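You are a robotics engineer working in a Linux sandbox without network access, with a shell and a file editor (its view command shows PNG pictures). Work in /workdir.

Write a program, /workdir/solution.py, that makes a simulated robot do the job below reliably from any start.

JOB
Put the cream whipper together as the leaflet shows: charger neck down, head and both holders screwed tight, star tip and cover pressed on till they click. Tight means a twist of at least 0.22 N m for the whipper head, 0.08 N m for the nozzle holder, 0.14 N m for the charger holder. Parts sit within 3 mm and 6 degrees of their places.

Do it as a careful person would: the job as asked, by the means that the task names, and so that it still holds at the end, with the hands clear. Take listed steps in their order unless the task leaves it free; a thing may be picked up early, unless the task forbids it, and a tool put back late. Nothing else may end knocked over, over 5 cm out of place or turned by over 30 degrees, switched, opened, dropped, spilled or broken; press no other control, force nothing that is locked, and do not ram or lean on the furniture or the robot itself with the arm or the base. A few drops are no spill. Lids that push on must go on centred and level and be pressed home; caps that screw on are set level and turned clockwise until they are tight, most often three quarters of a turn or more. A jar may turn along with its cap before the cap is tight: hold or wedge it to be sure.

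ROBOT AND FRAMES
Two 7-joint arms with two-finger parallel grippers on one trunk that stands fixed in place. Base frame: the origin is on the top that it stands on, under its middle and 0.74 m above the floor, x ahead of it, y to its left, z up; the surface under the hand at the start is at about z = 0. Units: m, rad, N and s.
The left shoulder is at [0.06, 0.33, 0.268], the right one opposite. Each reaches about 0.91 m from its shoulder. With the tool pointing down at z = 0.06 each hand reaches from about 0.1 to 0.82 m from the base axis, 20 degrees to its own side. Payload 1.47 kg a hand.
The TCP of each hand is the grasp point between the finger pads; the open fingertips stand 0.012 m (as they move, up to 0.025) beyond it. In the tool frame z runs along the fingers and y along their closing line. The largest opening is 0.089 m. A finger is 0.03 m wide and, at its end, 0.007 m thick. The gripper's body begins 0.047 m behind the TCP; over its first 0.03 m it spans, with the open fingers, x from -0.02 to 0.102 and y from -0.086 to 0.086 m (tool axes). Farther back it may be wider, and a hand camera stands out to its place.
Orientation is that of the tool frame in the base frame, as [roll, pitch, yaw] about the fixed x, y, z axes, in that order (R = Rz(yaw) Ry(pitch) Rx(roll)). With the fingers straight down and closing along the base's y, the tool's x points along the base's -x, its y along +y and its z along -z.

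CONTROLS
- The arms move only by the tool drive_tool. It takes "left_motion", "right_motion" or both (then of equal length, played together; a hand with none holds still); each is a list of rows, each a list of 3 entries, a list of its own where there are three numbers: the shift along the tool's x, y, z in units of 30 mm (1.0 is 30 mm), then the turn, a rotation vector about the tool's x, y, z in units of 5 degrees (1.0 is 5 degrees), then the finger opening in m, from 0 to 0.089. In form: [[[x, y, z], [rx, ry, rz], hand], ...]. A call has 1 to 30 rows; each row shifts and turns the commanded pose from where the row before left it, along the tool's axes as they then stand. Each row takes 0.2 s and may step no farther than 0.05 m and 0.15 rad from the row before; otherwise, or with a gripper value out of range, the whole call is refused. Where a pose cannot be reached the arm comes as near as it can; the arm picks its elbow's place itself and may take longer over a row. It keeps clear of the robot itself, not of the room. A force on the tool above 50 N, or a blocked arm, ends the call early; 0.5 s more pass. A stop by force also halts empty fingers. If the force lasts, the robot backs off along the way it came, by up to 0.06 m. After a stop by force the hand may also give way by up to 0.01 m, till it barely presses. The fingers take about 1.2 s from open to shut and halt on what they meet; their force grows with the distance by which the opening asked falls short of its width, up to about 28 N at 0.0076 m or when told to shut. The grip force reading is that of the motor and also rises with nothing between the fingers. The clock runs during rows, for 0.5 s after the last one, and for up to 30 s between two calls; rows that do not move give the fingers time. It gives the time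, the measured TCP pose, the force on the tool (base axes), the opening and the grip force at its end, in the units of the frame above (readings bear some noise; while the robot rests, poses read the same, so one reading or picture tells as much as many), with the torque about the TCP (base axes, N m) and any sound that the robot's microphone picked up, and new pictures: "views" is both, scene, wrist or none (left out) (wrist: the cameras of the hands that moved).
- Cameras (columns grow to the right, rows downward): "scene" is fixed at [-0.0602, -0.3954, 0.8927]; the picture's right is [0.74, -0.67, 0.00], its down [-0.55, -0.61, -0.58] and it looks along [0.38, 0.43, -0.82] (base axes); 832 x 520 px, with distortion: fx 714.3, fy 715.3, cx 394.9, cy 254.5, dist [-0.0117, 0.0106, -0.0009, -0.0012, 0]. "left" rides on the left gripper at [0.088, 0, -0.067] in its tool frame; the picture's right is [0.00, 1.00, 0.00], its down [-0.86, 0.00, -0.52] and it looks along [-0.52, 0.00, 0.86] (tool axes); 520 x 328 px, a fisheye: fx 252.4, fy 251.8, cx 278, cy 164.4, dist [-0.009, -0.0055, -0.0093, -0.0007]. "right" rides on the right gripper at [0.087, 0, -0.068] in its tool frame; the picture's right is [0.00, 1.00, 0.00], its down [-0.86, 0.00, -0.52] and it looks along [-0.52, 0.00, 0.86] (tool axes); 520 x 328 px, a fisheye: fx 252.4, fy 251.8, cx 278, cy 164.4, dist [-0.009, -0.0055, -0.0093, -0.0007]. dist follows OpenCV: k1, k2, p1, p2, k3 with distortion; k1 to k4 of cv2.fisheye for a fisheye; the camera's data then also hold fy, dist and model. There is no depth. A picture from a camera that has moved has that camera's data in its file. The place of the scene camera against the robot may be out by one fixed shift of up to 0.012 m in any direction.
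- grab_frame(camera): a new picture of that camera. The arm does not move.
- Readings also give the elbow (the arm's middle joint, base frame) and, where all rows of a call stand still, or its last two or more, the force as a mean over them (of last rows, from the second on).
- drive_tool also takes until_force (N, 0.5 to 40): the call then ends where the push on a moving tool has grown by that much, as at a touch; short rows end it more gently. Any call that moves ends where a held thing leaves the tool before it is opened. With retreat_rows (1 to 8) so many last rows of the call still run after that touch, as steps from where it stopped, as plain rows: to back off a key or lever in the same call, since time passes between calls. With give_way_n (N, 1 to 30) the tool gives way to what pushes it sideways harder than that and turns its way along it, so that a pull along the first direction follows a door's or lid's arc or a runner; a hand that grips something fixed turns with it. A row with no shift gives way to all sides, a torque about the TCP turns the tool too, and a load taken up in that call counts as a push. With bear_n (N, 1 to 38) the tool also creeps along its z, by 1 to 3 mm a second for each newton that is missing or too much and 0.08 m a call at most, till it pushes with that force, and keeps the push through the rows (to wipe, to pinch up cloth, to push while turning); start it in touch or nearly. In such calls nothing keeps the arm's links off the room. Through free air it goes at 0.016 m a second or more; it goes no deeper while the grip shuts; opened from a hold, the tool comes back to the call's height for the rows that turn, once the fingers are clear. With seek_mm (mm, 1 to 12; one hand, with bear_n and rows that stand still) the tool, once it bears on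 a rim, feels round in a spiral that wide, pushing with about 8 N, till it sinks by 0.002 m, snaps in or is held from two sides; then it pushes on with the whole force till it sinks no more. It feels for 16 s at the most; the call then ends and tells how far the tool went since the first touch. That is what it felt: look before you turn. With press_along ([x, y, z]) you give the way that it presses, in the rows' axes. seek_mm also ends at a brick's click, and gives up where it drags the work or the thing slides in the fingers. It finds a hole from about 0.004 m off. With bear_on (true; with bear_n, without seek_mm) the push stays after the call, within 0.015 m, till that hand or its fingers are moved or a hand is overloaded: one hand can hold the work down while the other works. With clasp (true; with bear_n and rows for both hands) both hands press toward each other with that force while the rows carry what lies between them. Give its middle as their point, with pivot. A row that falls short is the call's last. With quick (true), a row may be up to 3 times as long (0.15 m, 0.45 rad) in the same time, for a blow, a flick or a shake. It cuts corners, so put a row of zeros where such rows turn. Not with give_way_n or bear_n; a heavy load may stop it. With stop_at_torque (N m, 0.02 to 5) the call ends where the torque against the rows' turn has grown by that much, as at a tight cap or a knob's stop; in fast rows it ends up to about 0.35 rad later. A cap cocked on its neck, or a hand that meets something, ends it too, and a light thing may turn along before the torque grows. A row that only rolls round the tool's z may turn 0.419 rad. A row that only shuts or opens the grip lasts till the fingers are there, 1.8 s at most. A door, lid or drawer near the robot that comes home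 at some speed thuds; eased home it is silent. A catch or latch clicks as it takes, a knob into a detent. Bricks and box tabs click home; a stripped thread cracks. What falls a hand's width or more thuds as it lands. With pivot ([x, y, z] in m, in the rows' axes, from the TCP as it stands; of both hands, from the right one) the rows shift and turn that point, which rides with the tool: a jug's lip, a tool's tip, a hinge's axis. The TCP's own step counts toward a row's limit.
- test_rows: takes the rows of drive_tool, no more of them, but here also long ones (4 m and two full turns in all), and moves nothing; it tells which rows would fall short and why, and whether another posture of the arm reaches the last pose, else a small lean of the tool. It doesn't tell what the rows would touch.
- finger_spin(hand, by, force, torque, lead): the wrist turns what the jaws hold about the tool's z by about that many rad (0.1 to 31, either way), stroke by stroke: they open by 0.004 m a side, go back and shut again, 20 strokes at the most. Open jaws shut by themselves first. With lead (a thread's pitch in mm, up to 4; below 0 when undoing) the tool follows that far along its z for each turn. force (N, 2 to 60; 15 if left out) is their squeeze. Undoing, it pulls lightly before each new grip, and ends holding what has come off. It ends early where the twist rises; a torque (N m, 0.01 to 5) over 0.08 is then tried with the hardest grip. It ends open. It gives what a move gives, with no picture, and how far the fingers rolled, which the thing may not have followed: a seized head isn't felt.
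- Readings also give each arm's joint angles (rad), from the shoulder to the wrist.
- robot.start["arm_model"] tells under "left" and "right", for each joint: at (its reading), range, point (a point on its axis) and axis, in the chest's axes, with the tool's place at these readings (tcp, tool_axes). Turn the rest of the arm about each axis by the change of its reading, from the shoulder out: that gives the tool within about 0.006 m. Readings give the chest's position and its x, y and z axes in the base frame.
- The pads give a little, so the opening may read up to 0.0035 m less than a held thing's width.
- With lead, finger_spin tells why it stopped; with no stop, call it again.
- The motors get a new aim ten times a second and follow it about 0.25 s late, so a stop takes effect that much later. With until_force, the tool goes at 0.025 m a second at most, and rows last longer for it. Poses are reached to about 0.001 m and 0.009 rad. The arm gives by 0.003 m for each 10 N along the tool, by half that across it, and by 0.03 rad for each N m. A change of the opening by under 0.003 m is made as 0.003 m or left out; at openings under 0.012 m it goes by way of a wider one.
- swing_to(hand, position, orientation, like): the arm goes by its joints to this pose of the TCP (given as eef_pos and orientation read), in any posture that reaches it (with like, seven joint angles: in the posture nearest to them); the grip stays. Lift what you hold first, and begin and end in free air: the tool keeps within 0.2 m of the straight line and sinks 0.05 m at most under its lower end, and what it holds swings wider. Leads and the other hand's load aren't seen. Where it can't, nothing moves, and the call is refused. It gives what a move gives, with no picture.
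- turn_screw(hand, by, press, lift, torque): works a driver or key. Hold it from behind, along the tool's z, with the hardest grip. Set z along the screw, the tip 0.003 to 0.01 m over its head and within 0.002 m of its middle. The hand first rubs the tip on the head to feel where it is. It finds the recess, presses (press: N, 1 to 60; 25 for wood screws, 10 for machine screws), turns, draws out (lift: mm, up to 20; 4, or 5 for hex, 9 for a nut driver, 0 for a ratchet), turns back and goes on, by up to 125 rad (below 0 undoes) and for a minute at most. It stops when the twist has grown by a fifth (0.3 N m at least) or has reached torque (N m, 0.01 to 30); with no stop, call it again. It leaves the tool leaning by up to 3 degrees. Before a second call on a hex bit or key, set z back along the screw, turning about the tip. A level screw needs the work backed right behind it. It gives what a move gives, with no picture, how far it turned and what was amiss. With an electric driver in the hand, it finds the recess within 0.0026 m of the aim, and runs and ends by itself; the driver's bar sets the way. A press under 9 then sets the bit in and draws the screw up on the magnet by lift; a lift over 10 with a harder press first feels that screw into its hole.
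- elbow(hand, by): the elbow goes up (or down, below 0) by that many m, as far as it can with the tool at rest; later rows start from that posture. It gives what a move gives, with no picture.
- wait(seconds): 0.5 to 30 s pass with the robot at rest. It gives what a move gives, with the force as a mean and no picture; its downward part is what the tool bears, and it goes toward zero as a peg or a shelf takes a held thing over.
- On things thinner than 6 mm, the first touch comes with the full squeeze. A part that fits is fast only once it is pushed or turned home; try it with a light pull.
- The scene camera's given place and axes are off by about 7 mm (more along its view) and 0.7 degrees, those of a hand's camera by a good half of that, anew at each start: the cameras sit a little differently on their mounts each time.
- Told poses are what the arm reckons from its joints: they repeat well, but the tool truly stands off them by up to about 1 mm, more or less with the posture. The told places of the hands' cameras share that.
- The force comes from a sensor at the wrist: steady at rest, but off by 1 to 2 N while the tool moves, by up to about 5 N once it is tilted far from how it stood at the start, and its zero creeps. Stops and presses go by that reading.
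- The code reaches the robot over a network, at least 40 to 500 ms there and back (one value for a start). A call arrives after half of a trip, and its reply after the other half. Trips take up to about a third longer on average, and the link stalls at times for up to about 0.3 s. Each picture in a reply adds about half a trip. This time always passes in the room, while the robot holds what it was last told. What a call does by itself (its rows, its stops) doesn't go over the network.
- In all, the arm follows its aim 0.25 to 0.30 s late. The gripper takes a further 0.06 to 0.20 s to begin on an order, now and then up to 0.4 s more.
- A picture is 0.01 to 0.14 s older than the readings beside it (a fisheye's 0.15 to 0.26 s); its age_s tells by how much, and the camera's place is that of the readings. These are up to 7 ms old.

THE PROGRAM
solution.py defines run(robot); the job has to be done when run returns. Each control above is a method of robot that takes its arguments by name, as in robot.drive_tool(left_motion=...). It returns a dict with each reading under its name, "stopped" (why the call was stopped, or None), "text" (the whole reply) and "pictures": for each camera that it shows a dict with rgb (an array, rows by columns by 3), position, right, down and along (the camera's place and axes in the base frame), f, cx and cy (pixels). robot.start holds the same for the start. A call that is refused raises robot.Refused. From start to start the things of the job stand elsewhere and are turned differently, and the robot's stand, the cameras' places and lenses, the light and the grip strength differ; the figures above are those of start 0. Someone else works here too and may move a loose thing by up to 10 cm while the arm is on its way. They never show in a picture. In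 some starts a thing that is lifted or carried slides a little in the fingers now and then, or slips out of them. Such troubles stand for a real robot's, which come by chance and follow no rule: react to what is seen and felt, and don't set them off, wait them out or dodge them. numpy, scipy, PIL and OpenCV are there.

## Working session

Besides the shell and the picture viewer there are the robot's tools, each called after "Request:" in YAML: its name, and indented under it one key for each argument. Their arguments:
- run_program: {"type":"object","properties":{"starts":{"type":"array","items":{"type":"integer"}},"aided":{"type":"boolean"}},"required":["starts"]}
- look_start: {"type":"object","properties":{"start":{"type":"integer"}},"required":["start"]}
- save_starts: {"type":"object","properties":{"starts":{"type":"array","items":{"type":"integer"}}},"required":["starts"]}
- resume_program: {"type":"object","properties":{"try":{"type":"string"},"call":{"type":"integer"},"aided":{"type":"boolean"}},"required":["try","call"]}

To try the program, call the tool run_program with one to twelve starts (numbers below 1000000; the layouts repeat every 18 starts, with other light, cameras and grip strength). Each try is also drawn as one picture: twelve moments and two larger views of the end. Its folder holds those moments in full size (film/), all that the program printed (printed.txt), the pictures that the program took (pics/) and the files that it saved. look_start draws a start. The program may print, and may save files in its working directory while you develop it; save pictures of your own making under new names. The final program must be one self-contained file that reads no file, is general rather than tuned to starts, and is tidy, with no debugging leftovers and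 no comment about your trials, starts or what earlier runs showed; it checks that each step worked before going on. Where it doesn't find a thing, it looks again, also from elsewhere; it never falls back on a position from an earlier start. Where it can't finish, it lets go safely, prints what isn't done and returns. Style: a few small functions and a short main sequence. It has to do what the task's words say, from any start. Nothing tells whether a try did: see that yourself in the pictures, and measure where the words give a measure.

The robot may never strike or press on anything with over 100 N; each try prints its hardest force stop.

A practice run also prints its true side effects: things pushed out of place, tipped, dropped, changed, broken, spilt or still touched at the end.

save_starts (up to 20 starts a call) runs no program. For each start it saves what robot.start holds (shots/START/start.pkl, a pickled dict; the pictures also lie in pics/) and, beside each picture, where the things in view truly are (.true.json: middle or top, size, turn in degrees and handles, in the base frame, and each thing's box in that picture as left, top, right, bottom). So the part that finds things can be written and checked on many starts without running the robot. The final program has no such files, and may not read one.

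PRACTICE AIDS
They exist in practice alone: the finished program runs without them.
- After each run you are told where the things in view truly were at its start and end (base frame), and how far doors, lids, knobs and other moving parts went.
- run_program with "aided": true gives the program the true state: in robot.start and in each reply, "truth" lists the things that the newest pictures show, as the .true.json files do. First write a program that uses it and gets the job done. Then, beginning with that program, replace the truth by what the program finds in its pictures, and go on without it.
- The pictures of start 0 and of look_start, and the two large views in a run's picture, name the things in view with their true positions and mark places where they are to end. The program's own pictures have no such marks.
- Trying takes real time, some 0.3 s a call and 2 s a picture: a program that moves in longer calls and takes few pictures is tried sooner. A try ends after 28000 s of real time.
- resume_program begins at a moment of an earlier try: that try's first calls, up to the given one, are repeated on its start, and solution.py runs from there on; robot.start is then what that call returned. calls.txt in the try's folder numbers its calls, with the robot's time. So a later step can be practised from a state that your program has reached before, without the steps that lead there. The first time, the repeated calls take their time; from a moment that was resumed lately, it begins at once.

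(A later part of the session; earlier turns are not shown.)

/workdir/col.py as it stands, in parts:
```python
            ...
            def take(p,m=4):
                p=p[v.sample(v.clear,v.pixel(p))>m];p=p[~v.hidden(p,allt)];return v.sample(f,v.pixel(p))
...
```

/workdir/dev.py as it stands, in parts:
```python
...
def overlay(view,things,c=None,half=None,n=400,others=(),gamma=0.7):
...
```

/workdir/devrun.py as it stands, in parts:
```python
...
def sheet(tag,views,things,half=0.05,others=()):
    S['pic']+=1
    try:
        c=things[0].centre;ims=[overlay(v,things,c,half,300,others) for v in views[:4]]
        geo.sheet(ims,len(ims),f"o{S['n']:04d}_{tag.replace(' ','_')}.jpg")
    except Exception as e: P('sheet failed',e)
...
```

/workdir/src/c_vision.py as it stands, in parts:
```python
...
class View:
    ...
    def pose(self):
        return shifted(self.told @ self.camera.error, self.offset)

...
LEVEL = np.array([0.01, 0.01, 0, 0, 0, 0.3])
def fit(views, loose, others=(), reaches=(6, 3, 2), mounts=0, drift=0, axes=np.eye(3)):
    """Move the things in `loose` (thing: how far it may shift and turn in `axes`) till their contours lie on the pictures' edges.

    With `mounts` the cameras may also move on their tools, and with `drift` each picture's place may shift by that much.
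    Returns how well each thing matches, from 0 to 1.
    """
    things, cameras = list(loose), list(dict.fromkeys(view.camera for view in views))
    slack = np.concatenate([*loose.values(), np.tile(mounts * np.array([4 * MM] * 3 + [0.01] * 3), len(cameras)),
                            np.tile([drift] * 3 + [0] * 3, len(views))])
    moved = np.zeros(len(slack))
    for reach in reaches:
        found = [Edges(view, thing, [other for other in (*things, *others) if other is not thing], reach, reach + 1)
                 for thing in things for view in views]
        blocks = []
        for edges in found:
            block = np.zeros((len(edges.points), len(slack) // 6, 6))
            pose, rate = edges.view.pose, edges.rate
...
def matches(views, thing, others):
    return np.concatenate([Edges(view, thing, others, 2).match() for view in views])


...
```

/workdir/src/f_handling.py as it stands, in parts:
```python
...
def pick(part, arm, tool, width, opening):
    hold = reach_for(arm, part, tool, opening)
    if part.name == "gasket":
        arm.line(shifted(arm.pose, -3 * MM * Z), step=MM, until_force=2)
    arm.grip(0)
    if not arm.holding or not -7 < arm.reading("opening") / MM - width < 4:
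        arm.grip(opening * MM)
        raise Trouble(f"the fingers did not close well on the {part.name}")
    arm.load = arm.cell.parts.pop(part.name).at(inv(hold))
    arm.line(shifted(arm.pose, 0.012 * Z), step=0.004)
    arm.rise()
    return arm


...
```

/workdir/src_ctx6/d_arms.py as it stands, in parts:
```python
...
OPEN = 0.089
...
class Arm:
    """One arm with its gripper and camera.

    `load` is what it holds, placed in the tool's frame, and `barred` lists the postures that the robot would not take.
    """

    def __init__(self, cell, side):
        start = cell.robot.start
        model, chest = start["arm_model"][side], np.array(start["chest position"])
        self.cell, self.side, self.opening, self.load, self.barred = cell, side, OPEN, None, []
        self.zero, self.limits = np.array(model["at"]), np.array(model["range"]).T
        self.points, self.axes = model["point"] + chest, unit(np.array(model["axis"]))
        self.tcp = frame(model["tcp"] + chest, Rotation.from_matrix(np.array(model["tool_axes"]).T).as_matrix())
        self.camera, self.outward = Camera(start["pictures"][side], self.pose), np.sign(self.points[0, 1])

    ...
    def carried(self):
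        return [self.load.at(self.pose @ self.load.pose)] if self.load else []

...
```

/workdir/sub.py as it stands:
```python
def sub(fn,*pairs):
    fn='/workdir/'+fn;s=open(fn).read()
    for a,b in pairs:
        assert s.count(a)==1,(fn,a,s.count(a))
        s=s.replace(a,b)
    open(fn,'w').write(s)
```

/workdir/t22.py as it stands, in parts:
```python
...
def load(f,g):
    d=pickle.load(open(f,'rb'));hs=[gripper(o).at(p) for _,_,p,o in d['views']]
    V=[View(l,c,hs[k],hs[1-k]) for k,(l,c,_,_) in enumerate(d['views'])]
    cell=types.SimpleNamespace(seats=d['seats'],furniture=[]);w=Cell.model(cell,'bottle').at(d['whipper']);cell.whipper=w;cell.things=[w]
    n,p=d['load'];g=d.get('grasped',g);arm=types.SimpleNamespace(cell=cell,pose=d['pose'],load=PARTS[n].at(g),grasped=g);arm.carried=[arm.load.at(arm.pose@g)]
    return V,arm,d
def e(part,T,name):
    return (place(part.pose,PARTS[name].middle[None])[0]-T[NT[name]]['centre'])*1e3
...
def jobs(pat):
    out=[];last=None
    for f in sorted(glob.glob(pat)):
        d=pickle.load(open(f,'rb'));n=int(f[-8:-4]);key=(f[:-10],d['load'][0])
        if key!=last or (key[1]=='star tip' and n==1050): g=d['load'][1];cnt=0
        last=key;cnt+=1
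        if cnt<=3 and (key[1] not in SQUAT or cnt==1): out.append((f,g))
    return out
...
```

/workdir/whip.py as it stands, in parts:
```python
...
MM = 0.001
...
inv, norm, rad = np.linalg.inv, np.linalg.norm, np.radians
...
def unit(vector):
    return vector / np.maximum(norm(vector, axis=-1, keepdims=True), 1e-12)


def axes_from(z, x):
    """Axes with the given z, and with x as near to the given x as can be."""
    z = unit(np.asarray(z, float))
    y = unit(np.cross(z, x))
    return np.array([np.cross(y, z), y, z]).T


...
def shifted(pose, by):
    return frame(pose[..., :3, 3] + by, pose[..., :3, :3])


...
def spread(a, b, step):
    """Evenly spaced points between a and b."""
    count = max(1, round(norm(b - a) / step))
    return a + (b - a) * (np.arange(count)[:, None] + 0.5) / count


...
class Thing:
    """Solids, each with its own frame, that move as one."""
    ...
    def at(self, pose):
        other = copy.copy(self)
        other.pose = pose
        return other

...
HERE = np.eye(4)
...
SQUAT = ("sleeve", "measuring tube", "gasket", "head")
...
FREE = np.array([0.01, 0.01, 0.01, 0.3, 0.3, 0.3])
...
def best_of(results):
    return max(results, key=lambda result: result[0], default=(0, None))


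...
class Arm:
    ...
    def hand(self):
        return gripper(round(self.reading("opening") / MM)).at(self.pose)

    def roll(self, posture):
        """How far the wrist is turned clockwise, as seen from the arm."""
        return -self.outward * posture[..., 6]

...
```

```bash
cd /workdir; cp -r src src_ctx7; cat > /tmp/e1.py <<'EOF'
import sys; sys.path.insert(0,'/workdir')
from sub import sub
sub('src/c_vision.py',
 ("np.tile([drift] * 3 + [0] * 3, len(views))])","np.outer(np.zeros(len(views)) + drift, [1, 1, 1, 0, 0, 0]).ravel()])"))
sub('src/d_arms.py',
 ("""    `load` is what it holds, placed in the tool's frame, and `barred` lists the postures that the robot would not take.
""","""    `load` is what it holds, placed in the tool's frame, and `grasped` is the pose in that frame at which it was taken.
    `barred` lists the postures that the robot would not take.
"""),
 ("self.cell, self.side, self.opening, self.load, self.barred = cell, side, OPEN, None, []","self.cell, self.side, self.opening, self.load, self.grasped, self.barred = cell, side, OPEN, None, HERE, []"))
sub('src/f_handling.py',
 ("    arm.load = arm.cell.parts.pop(part.name).at(inv(hold))\n","    arm.load, arm.grasped = arm.cell.parts.pop(part.name).at(inv(hold)), inv(hold)\n"))
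EOF
python /tmp/e1.py; ./build.sh
cat > t23.py <<'EOF'
# variants of the final in-hand fit
from t22 import *
def one(a):
    f,g=a;out=f[14:-4]
    res=[]
    for lat,dr in VAR:
        V,arm,d=load(f,g);n=arm.load.name;axes=axes_from(Z,arm.pose[:3,1]);part=arm.carried[0];w=arm.cell.whipper
        if not res: out+=f" {n[:9]:9} prior{np.round(e(part,d['truth'],n),1)}"
        fit(V,{w:LEVEL*[0.3,0.3,0,0,0,0.15]},[part],reaches=(8,4,2))
        slack=np.array([lat*3,lat*3,3,0.045,0.03,0.09])*[MM,MM,MM,1,1,1] if n in SQUAT else np.array([lat*MM,lat*MM,MM,0.0015,0.0015,0])
        m=fit(V,{part:slack,w:LEVEL*[0.3,0.3,0,0,0,0.15]},[],reaches=(5,3,2),drift=np.array(dr)*MM,axes=axes)
        r=e(part,d['truth'],n)-e(w,d['truth'],'bottle');res.append(norm(r[:2]))
        out+=f" |{norm(r[:2]):4.1f} {min(m):.2f}"
    return out,res,n in SQUAT
VAR=[(1,(0.5,0.5)),(0.3,(0.5,0.5)),(0.1,(0.3,0.3)),(1,(0.3,1.5)),(0.3,(0.3,1.5)),(0.1,(0.1,1.5)),(0.3,(1.5,1.5))]
if __name__=='__main__':
    with Pool(2) as p: R=p.map(one,jobs(sys.argv[1]))
    for r in R: print(r[0])
    for s in(0,1): A=np.array([r[1] for r in R if r[2]==s]);print(s,np.sqrt((A**2).mean(0)),A.max(0))
EOF
time python t23.py 'runs/046*/lu*.pkl'
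```

```text
0/lu0093 sleeve    prior[-0.2  0.8  3. ] | 0.6 0.57 | 0.6 0.57 | 0.5 0.56 | 0.6 0.57 | 0.6 0.57 | 0.5 0.57 | 0.7 0.57
0/lu0144 measuring prior[1.5 0.3 0.1] | 0.5 0.56 | 0.5 0.56 | 0.4 0.55 | 0.4 0.56 | 0.4 0.56 | 0.1 0.54 | 0.5 0.56
0/lu0219 gasket    prior[ 2.2  0.6 -1.6] | 0.4 0.28 | 2.2 0.20 | 2.7 0.35 | 6.4 0.34 | 5.2 0.36 | 4.2 0.36 | 0.8 0.27
0/lu0306 head      prior[-0.8  1.   2.5] | 1.0 0.46 | 0.9 0.46 | 0.9 0.45 | 1.1 0.45 | 1.0 0.45 | 0.8 0.42 | 1.0 0.48
0/lu0475 piston    prior[-0.1  0.5  0.3] | 1.0 0.45 | 1.0 0.45 | 1.0 0.45 | 1.2 0.43 | 1.4 0.41 | 2.2 0.38 | 1.1 0.45
0/lu0480 piston    prior[-0.6  0.2  0.6] | 0.8 0.41 | 0.7 0.42 | 0.7 0.42 | 0.9 0.42 | 1.3 0.42 | 1.7 0.42 | 0.7 0.42
0/lu0522 nozzle ho prior[ 1.2 -0.8  0.2] | 1.7 0.40 | 2.1 0.39 | 2.5 0.38 | 0.9 0.41 | 0.7 0.41 | 0.8 0.35 | 0.8 0.41
0/lu0527 nozzle ho prior[ 1.3 -0.6  0.8] | 1.2 0.38 | 1.5 0.34 | 2.3 0.31 | 0.9 0.39 | 0.6 0.39 | 0.8 0.31 | 0.8 0.39
0/lu0532 nozzle ho prior[ 0.3 -0.6  0.6] | 2.0 0.36 | 2.1 0.36 | 2.3 0.26 | 0.4 0.38 | 2.2 0.33 | 3.2 0.22 | 1.0 0.38
0/lu0664 charger   prior[ 0.  -0.8 -0.3] | 0.8 0.38 | 0.8 0.38 | 0.8 0.38 | 0.8 0.38 | 0.7 0.38 | 0.5 0.38 | 0.8 0.38
0/lu0669 charger   prior[-0.  -0.4  0.6] | 0.4 0.38 | 0.4 0.38 | 0.4 0.38 | 0.4 0.38 | 0.3 0.38 | 0.3 0.38 | 0.4 0.38
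0/lu0674 charger   prior[ 0.1 -1.   0.6] | 1.0 0.38 | 1.0 0.38 | 1.0 0.38 | 1.0 0.38 | 0.9 0.38 | 0.7 0.38 | 1.0 0.39
0/lu0721 charger h prior[ 0.7  1.5 -1.2] | 0.4 0.42 | 0.4 0.42 | 0.7 0.42 | 0.3 0.42 | 0.4 0.42 | 0.4 0.42 | 0.3 0.42
0/lu0726 charger h prior[ 0.5  1.4 -1.3] | 0.7 0.40 | 0.8 0.40 | 0.9 0.40 | 0.6 0.41 | 0.3 0.41 | 0.4 0.40 | 0.7 0.41
0/lu0973 star tip  prior[ 0.4 -0.2 -1.2] | 0.8 0.32 | 0.3 0.34 | 1.6 0.25 | 0.6 0.36 | 0.7 0.36 | 1.0 0.21 | 0.6 0.38
0/lu0978 star tip  prior[ 1.  -0.6 -1.3] | 0.6 0.32 | 1.1 0.31 | 1.8 0.26 | 0.2 0.33 | 0.4 0.33 | 1.2 0.23 | 0.2 0.34
0/lu0983 star tip  prior[ 0.9 -0.2 -1.6] | 0.7 0.30 | 1.2 0.30 | 2.1 0.24 | 0.4 0.31 | 0.4 0.33 | 0.9 0.21 | 0.4 0.36
0/lu1050 star tip  prior[ 0.3  0.7 -2.2] | 0.5 0.46 | 0.4 0.47 | 0.4 0.46 | 0.5 0.46 | 0.5 0.46 | 0.7 0.45 | 0.5 0.46
0/lu1055 star tip  prior[-0.   0.7 -2.8] | 0.2 0.39 | 0.2 0.39 | 0.2 0.38 | 0.3 0.39 | 0.3 0.40 | 0.7 0.37 | 0.2 0.40
0/lu1147 cover     prior[ 0.9 -0.9 -1.3] | 1.8 0.47 | 2.0 0.46 | 3.3 0.38 | 1.4 0.49 | 1.7 0.49 | 2.1 0.45 | 1.2 0.50
0/lu1152 cover     prior[ 1.1 -1.  -1.2] | 4.2 0.43 | 3.8 0.40 | 3.7 0.35 | 4.3 0.43 | 3.9 0.39 | 3.7 0.32 | 4.2 0.43
0/lu1157 cover     prior[ 1.  -1.1 -1.5] | 4.0 0.41 | 3.8 0.38 | 3.6 0.34 | 4.2 0.38 | 3.9 0.35 | 3.8 0.32 | 4.1 0.41
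9/lu0101 sleeve    prior[ 2.   1.2 -0.7] | 0.2 0.56 | 0.2 0.55 | 0.2 0.54 | 2.4 0.45 | 2.8 0.46 | 2.4 0.48 | 2.9 0.47
9/lu0179 measuring prior[2.1 1.8 0.4] | 0.9 0.65 | 0.9 0.65 | 4.4 0.45 | 0.8 0.64 | 0.8 0.64 | 0.7 0.63 | 0.8 0.64
9/lu0269 gasket    prior[ 3.3  0.5 -2.8] | 0.8 0.28 | 1.3 0.27 | 4.0 0.20 | 0.2 0.28 | 1.1 0.26 | 4.2 0.21 | 1.0 0.28
9/lu0355 head      prior[-0.1  1.5  1.8] | 0.7 0.49 | 0.7 0.49 | 1.1 0.45 | 0.7 0.45 | 0.8 0.45 | 0.9 0.42 | 0.8 0.50
9/lu0493 piston    prior[-0.1  0.7 -0.4] | 0.6 0.40 | 0.9 0.39 | 1.3 0.36 | 0.8 0.39 | 0.8 0.39 | 1.0 0.39 | 0.6 0.40
9/lu0498 piston    prior[-0.4  1.1 -0. ] | 2.0 0.40 | 1.9 0.39 | 2.4 0.37 | 0.9 0.39 | 0.4 0.39 | 0.5 0.39 | 1.3 0.40
9/lu0503 piston    prior[-0.4  1.1  0.1] | 1.9 0.41 | 1.9 0.41 | 2.7 0.24 | 1.0 0.41 | 0.6 0.41 | 0.5 0.41 | 1.5 0.42
9/lu0555 nozzle ho prior[ 0.7 -1.1 -2.1] | 4.6 0.31 | 3.8 0.26 | 3.7 0.25 | 5.2 0.36 | 5.8 0.30 | 5.7 0.29 | 5.5 0.34
9/lu0560 nozzle ho prior[ 0.5 -0.2 -1.4] | 3.2 0.35 | 2.9 0.35 | 2.7 0.35 | 4.1 0.36 | 4.5 0.37 | 5.1 0.36 | 4.6 0.37
9/lu0565 nozzle ho prior[ 0.6 -0.8 -2.2] | 4.2 0.36 | 3.8 0.36 | 3.3 0.35 | 5.6 0.37 | 5.5 0.38 | 6.0 0.34 | 5.1 0.37
0 [2.12 2.   2.19 2.25 2.34 2.52 2.28] [4.63 3.85 3.68 5.58 5.77 5.98 5.47]
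1 [0.68 1.09 2.39 2.5  2.21 2.35 1.29] [0.96 2.23 4.45 6.42 5.2  4.25 2.93]
real	0m33.868s
user	1m1.355s
sys	0m0.717s
```

```bash
cd /workdir; cat > t24.py <<'EOF'
from t22 import *
J=dict(jobs('runs/046*/lu*.pkl'));ims=[]
for key in sys.argv[1:]:
    f=next(x for x in J if key in x);V,arm,d=load(f,J[f]);n=arm.load.name;axes=axes_from(Z,arm.pose[:3,1]);part=arm.carried[0];w=arm.cell.whipper
    print(key,n,'prior',e(part,d['truth'],n),'whipper',e(w,d['truth'],'bottle'),'eyes',[np.round((v.eye-part.centre)*1e3) for v in V])
    fit(V,{w:LEVEL*[0.3,0.3,0,0,0,0.15]},[part],reaches=(8,4,2));print('  sight',e(w,d['truth'],'bottle'))
    ims+=[overlay(v,[part,w],part.centre-0.02*Z,0.05,400) for v in V]
    m=fit(V,{part:np.array([.3*MM,.3*MM,MM,0.0015,0.0015,0]),w:LEVEL*[0.3,0.3,0,0,0,0.15]},[],reaches=(5,3,2),drift=np.array([0.3,1.5])*MM,axes=axes)
    print('  fit',e(part,d['truth'],n),e(w,d['truth'],'bottle'),[v.offset*1e3 for v in V],m)
    ims+=[overlay(v,[part,w],part.centre-0.02*Z,0.05,400) for v in V]
geo.sheet(ims,4,'v/a.jpg')
EOF
python t24.py 0/lu1152 9/lu0555 0/lu0532
```

```text
0/lu1152 cover prior [ 1.15 -1.03 -1.16] whipper [-2.69 -0.96  0.  ] eyes [array([ 89., -33.,  75.]), array([ 26., 161.,  64.])]
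  sight [-2.51 -1.28  0.  ]
  fit [ 1.19 -0.68 -1.59] [-2.58 -1.85  0.  ] [array([-0.03, -0.27, -0.21]), array([-0.3 , -1.77, -1.06])] [np.float64(0.3939527660496239), np.float64(0.48174072282534036)]
9/lu0555 nozzle holder prior [ 0.65 -1.05 -2.1 ] whipper [-0.61  2.18  0.  ] eyes [array([ 62., -57.,  84.]), array([124.,  78.,  -3.])]
  sight [-0.63  2.17  0.  ]
  fit [ 0.86 -0.98 -2.06] [-2.41  3.77  0.  ] [array([-0.09, -0.13, -0.06]), array([-2.59,  1.09, -0.69])] [np.float64(0.29999693189493687), np.float64(0.36285849409489257)]
0/lu0532 nozzle holder prior [ 0.32 -0.62  0.59] whipper [0.26 0.67 0.  ] eyes [array([ 54., -31.,  99.]), array([-134.,  -33.,   43.])]
  sight [1.48 1.66 0.  ]
  fit [ 1.02 -0.46  1.  ] [1.46 1.73 0.  ] [array([-0.83, -0.19,  0.17]), array([ 3.28,  0.93, -2.09])] [np.float64(0.3333635675418857), np.float64(0.37227629922717903)]
```

View /workdir/v/a.jpg

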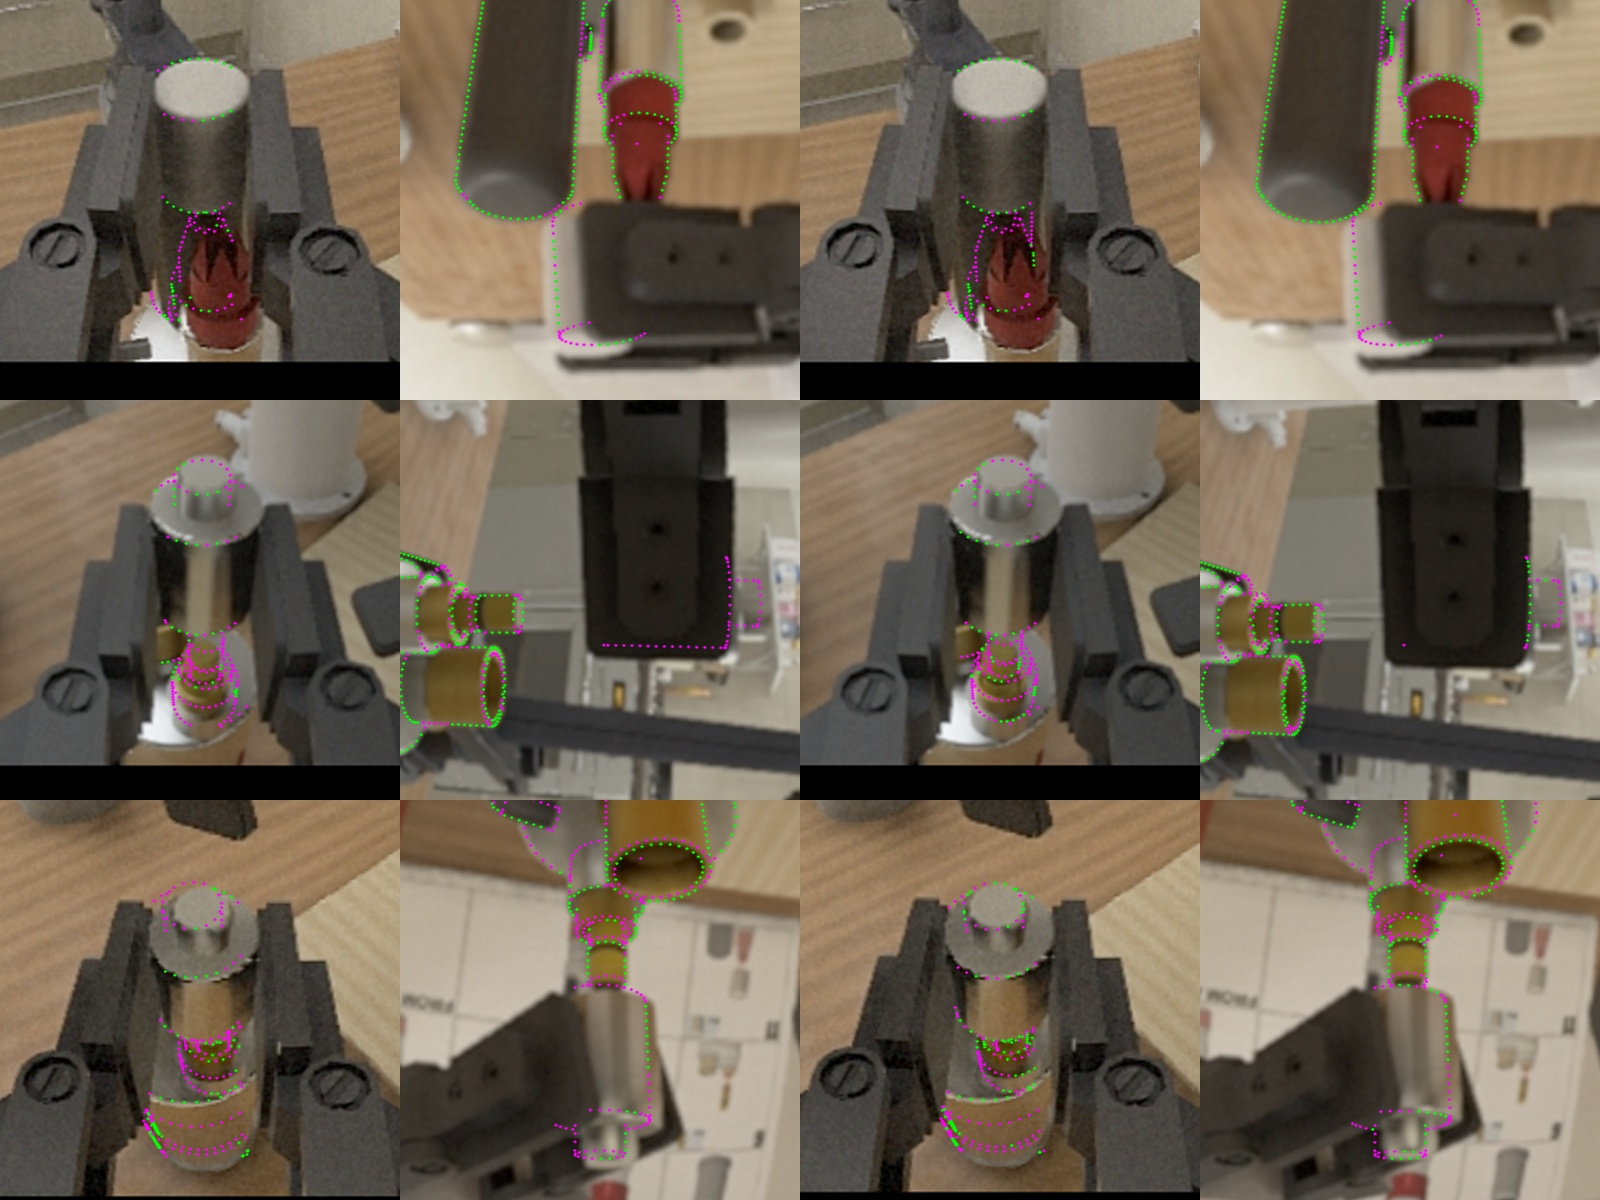

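```bash
cd /workdir; cat > t25.py <<'EOF'
from t22 import *
class Slab(Box):
    def contour(self, eye, step=2 * MM):
        points, tangents = [np.zeros((0, 3))], [np.zeros((0, 3))]
        ends, facing = np.array([self.low, self.high]), np.array([eye < self.low, eye > self.high])
        for k, i, j in itertools.product(range(3), (0, 1), (0, 1)):
            if facing[i, k - 1] != facing[j, k - 2]:
                a, b = [ends[np.roll([end, j, i], k), range(3)] for end in (0, 1)]
                points.append(spread(a, b, step)[1:-1]);tangents.append(np.tile(unit(b - a), (len(points[-1]), 1)))
        return np.vstack(points), np.vstack(tangents)
def pads(hand):
    return Thing('pads',[(Slab(b.low/MM,b.high/MM),at) for b,at in hand.solids[:8:4]],hand.pose)
if __name__=='__main__':
  J=dict(jobs('runs/046*/lu*.pkl'));ims=[]
  for key in sys.argv[1:]:
    f=next(x for x in J if key in x);V,arm,d=load(f,J[f]);n=arm.load.name;part=arm.carried[0];w=arm.cell.whipper;p=pads(V[0].hand)
    m=fit(V[1:],{p:0*FREE},[part,w],reaches=(8,4,2),drift=2*MM)
    print(key,n,V[1].offset*1e3,m)
    ims+=[overlay(V[1],[p,part],part.centre,0.04,400)]
  geo.sheet(ims,4,'v/a.jpg')
EOF
python t25.py 0/lu1152 9/lu0555 0/lu0532 0/lu0475 0/lu0973 0/lu1050 9/lu0493 9/lu0179 0/lu0721 0/lu0664 0/lu0219 9/lu0269
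```

```text
0/lu1152 cover [ 0.29 -2.84 -2.88] [np.float64(0.6146116228042007)]
9/lu0555 nozzle holder [-5.1  -5.05 -0.81] [np.float64(0.6292746108661679)]
0/lu0532 nozzle holder [ 1.35 -0.46 -3.47] [np.float64(0.5882961613249628)]
0/lu0475 piston [-1.07  0.63 -0.74] [np.float64(0.6868716473048622)]
0/lu0973 star tip [ 1.16 -3.06 -2.19] [np.float64(0.6057904849976864)]
0/lu1050 star tip [ 0.16 -2.39 -1.34] [np.float64(0.6572559156538451)]
9/lu0493 piston [-0.85  3.97 -2.66] [np.float64(0.6726256243799636)]
9/lu0179 measuring tube [ 0.45  1.65 -1.42] [np.float64(0.536152737389843)]
0/lu0721 charger holder [0.22 0.09 0.58] [np.float64(0.026008381094285004)]
0/lu0664 charger [-0.15 -6.48 -0.75] [np.float64(0.6329799346679302)]
0/lu0219 gasket [-1.96  4.36 -1.87] [np.float64(0.6001771415959612)]
9/lu0269 gasket [ 1.03  1.19 -2.78] [np.float64(0.6608882566530233)]
```

View /workdir/v/a.jpg

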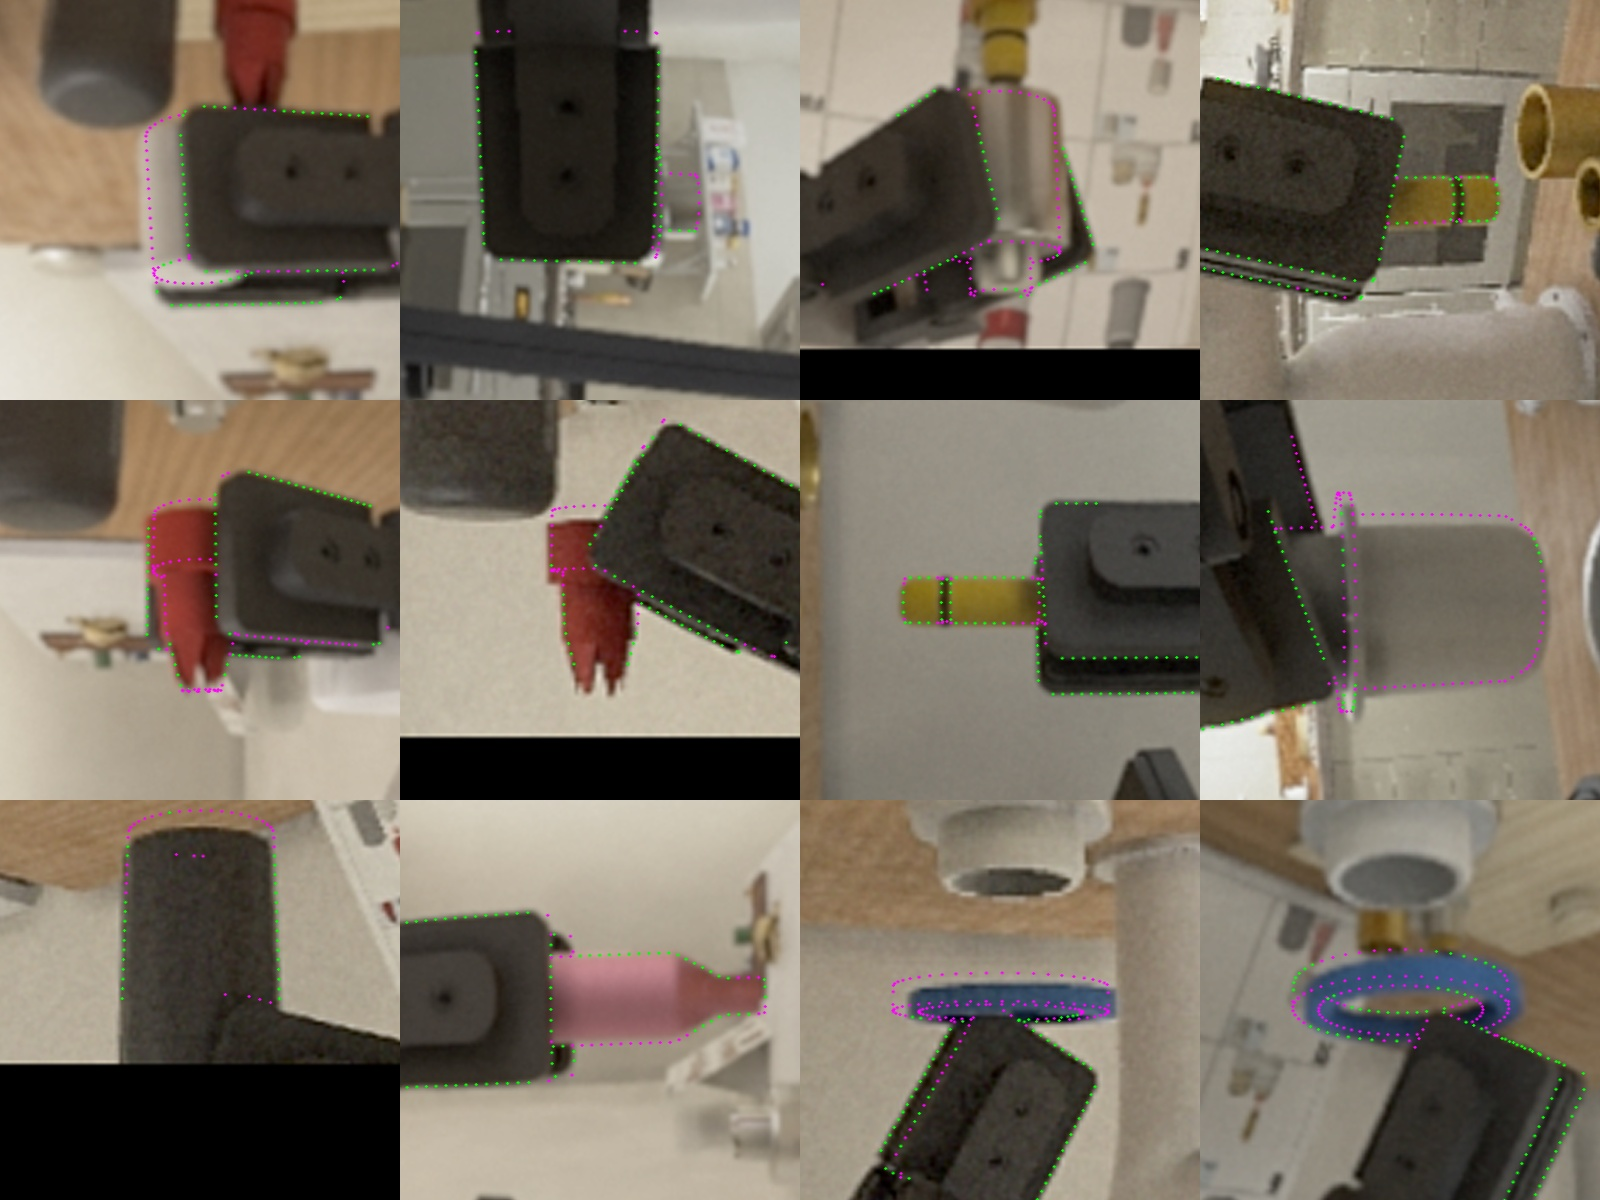

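```bash
cd /workdir; cat > t23.py <<'EOF'
# variants of the final in-hand fit
from t25 import *
def one(a):
    f,g=a;out=f[14:-4]
    res=[]
    for lat,dr,multi,keep in VAR:
        V,arm,d=load(f,g);n=arm.load.name;axes=axes_from(Z,arm.pose[:3,1]);part=arm.carried[0];w=arm.cell.whipper
        if not res: out+=f" {n[:9]:9}"
        p=pads(V[0].hand);s=V[1];ray=unit(part.centre-s.eye)
        fit([s],{p:0*FREE},[part,w],reaches=(8,4,2),drift=2*MM);s.offset=s.offset-ray*(s.offset@ray)
        WS=LEVEL*[0.3,0.3,0,0,0,0.15]
        fit(V,{w:WS},[part],reaches=(8,4,2))
        slack=np.array([3,3,3,0.045,0.03,0.09])*[MM,MM,MM,1,1,1] if n in SQUAT else np.array([lat*MM,lat*MM,MM,0.0015,0.0015,0])
        fit(V,{part:slack},[w],reaches=(6,4,2),axes=axes)
        best=[];o=s.offset
        for dl in multi:
            sh=unit(ray*[1,1,0])*dl*MM;w2=w.at(shifted(w.pose,sh));p2=part.at(part.pose);V2=[copy.copy(v) for v in V];V2[1].offset=o+sh
            m=fit(V2,{p2:slack,w2:WS,**({p:0*FREE} if keep else {})},[],reaches=(3,2),drift=np.array(dr)*MM,axes=axes)
            best.append(((matches(V2[:1],w2,[p2])-0.2).sum()+0.5*(matches(V2[1:],w2,[p2])-0.2).sum()-0.05*dl**2,p2,w2,m))
        _,part,w,m=best_of(best)
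        r=e(part,d['truth'],n)-e(w,d['truth'],'bottle');res.append(norm(r[:2]))
        out+=f" |{norm(r[:2]):4.1f} z{r[2]:4.1f}"
    return out,res,n in SQUAT
M=(-4,-2,0,2,4)
VAR=[(0.5,(0.3,0.3),(0,),1),(0.5,(0.3,1.5),(0,),1),(0.5,(0.3,1.5),M,1),(0.5,(0.3,0.5),M,0),(0.5,(0.3,0.5),M,1),(1,(0.5,0.5),M,1)]
if __name__=='__main__':
    with Pool(2) as p: R=p.map(one,jobs(sys.argv[1]))
    for r in R: print(r[0])
    for s in(0,1): A=np.array([r[1] for r in R if r[2]==s]);print(s,np.sqrt((A**2).mean(0)),A.max(0))
EOF
time python t23.py 'runs/046*/lu*.pkl'
```

```text
0/lu0093 sleeve    | 0.6 z 1.3 | 0.6 z 1.0 | 0.6 z 1.0 | 0.6 z 1.2 | 0.6 z 1.2 | 0.7 z 1.2
0/lu0144 measuring | 0.5 z 0.8 | 0.5 z 0.7 | 0.4 z 0.7 | 0.4 z 0.8 | 0.4 z 0.8 | 0.4 z 0.8
0/lu0219 gasket    | 5.8 z-0.2 | 5.6 z-0.3 | 5.6 z-0.3 | 6.0 z-0.2 | 5.7 z-0.2 | 6.1 z-0.2
0/lu0306 head      | 1.1 z 0.5 | 1.1 z 0.4 | 1.1 z 0.4 | 1.0 z 0.6 | 1.1 z 0.3 | 1.0 z 0.3
0/lu0475 piston    | 0.6 z 0.7 | 1.0 z 0.9 | 1.0 z 0.9 | 1.1 z 1.1 | 0.9 z 0.8 | 0.8 z 0.8
0/lu0480 piston    | 0.7 z 1.0 | 1.3 z 1.7 | 1.3 z 1.7 | 1.3 z 1.6 | 2.0 z-0.2 | 2.7 z 0.2
0/lu0522 nozzle ho | 3.3 z-0.7 | 2.1 z-0.6 | 1.2 z-0.3 | 0.8 z 0.0 | 0.9 z-0.2 | 0.8 z-0.0
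0/lu0527 nozzle ho | 4.2 z-0.5 | 3.4 z-0.5 | 0.7 z-0.1 | 0.8 z 0.6 | 0.9 z 0.0 | 0.8 z 0.0
0/lu0532 nozzle ho | 4.0 z-0.7 | 3.2 z-0.7 | 0.5 z-0.4 | 0.6 z 0.3 | 0.5 z-0.3 | 0.5 z-0.2
0/lu0664 charger   | 0.8 z-0.2 | 0.8 z-0.1 | 0.8 z-0.2 | 0.8 z-0.1 | 0.8 z-0.1 | 0.8 z-0.0
0/lu0669 charger   | 0.4 z 0.6 | 0.3 z 0.8 | 0.3 z 0.8 | 0.3 z 0.8 | 0.3 z 0.8 | 0.4 z 0.8
0/lu0674 charger   | 1.0 z 0.6 | 1.0 z 0.5 | 1.0 z 0.6 | 0.9 z 0.6 | 0.9 z 0.5 | 1.0 z 0.6
0/lu0721 charger h | 0.6 z 1.2 | 0.3 z 1.0 | 0.3 z 1.0 | 0.4 z 1.1 | 0.3 z 1.1 | 0.4 z 1.1
0/lu0726 charger h | 0.6 z 1.0 | 0.4 z 0.8 | 0.4 z 0.8 | 0.5 z 0.8 | 0.6 z 0.9 | 0.5 z 0.8
0/lu0973 star tip  | 0.7 z-1.3 | 1.2 z-1.5 | 1.2 z-1.5 | 1.1 z-1.4 | 1.5 z-1.6 | 1.4 z-1.7
0/lu0978 star tip  | 1.1 z-0.7 | 0.9 z-0.7 | 1.0 z-0.7 | 0.6 z-0.6 | 1.1 z-0.7 | 0.5 z-0.5
0/lu0983 star tip  | 0.7 z-1.8 | 0.8 z-1.9 | 0.8 z-1.9 | 0.5 z-1.9 | 0.6 z-1.8 | 0.9 z-1.8
0/lu1050 star tip  | 0.5 z 0.4 | 0.5 z 0.5 | 0.5 z 0.5 | 0.5 z 0.5 | 0.6 z 0.5 | 0.5 z 0.5
0/lu1055 star tip  | 0.2 z-0.7 | 0.3 z-0.5 | 0.3 z-0.5 | 0.3 z-0.5 | 0.3 z-0.6 | 0.2 z-0.6
0/lu1147 cover     | 2.6 z-0.8 | 1.7 z-0.6 | 1.7 z-0.6 | 1.9 z-0.8 | 2.0 z-0.8 | 1.7 z-0.5
0/lu1152 cover     | 3.8 z-0.2 | 3.8 z-0.2 | 3.8 z-0.2 | 3.7 z-0.1 | 3.8 z-0.2 | 3.8 z-0.1
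0/lu1157 cover     | 3.6 z-0.1 | 3.5 z-0.2 | 3.5 z-0.2 | 3.5 z-0.0 | 3.6 z-0.2 | 3.5 z-0.0
9/lu0101 sleeve    | 3.2 z-0.2 | 3.1 z 0.2 | 0.3 z 0.6 | 0.2 z 0.3 | 0.2 z 0.3 | 0.2 z-0.1
9/lu0179 measuring | 3.5 z-0.4 | 3.2 z 0.4 | 0.8 z 1.0 | 0.9 z 0.7 | 0.9 z 0.8 | 0.9 z 0.7
9/lu0269 gasket    | 4.6 z-1.9 | 4.3 z-2.1 | 4.5 z-2.1 | 5.6 z-1.4 | 4.6 z-1.9 | 5.3 z-2.0
9/lu0355 head      | 0.8 z 1.7 | 0.9 z 1.8 | 0.8 z 1.8 | 0.7 z 1.2 | 0.8 z 1.5 | 0.7 z-0.2
9/lu0493 piston    | 5.0 z 1.9 | 5.8 z 2.2 | 0.9 z 0.7 | 0.7 z 0.7 | 0.7 z 0.7 | 0.7 z 0.7
9/lu0498 piston    | 5.4 z 0.2 | 6.6 z 0.2 | 0.4 z 1.4 | 0.4 z 1.2 | 0.4 z 1.2 | 1.0 z 1.1
9/lu0503 piston    | 5.3 z 1.9 | 6.3 z 2.1 | 0.6 z 1.3 | 1.0 z 1.1 | 0.9 z 1.1 | 1.5 z 1.0
9/lu0555 nozzle ho | 1.2 z-1.9 | 1.4 z-1.7 | 1.4 z-1.7 | 0.8 z-1.9 | 1.3 z-1.6 | 1.5 z-1.9
9/lu0560 nozzle ho | 0.8 z-3.1 | 1.3 z-3.2 | 1.3 z-3.2 | 1.6 z-2.7 | 1.1 z-3.2 | 1.6 z-3.1
9/lu0565 nozzle ho | 1.4 z-1.1 | 1.3 z-1.2 | 1.3 z-1.2 | 1.4 z-1.0 | 1.3 z-1.2 | 0.9 z-4.1
0 [2.68 2.79 1.39 1.38 1.45 1.51] [5.43 6.64 3.77 3.75 3.78 3.8 ]
1 [3.16 2.99 2.61 2.96 2.67 2.92] [5.79 5.56 5.56 6.02 5.74 6.13]
real	1m6.619s
user	2m9.978s
sys	0m0.466s
```

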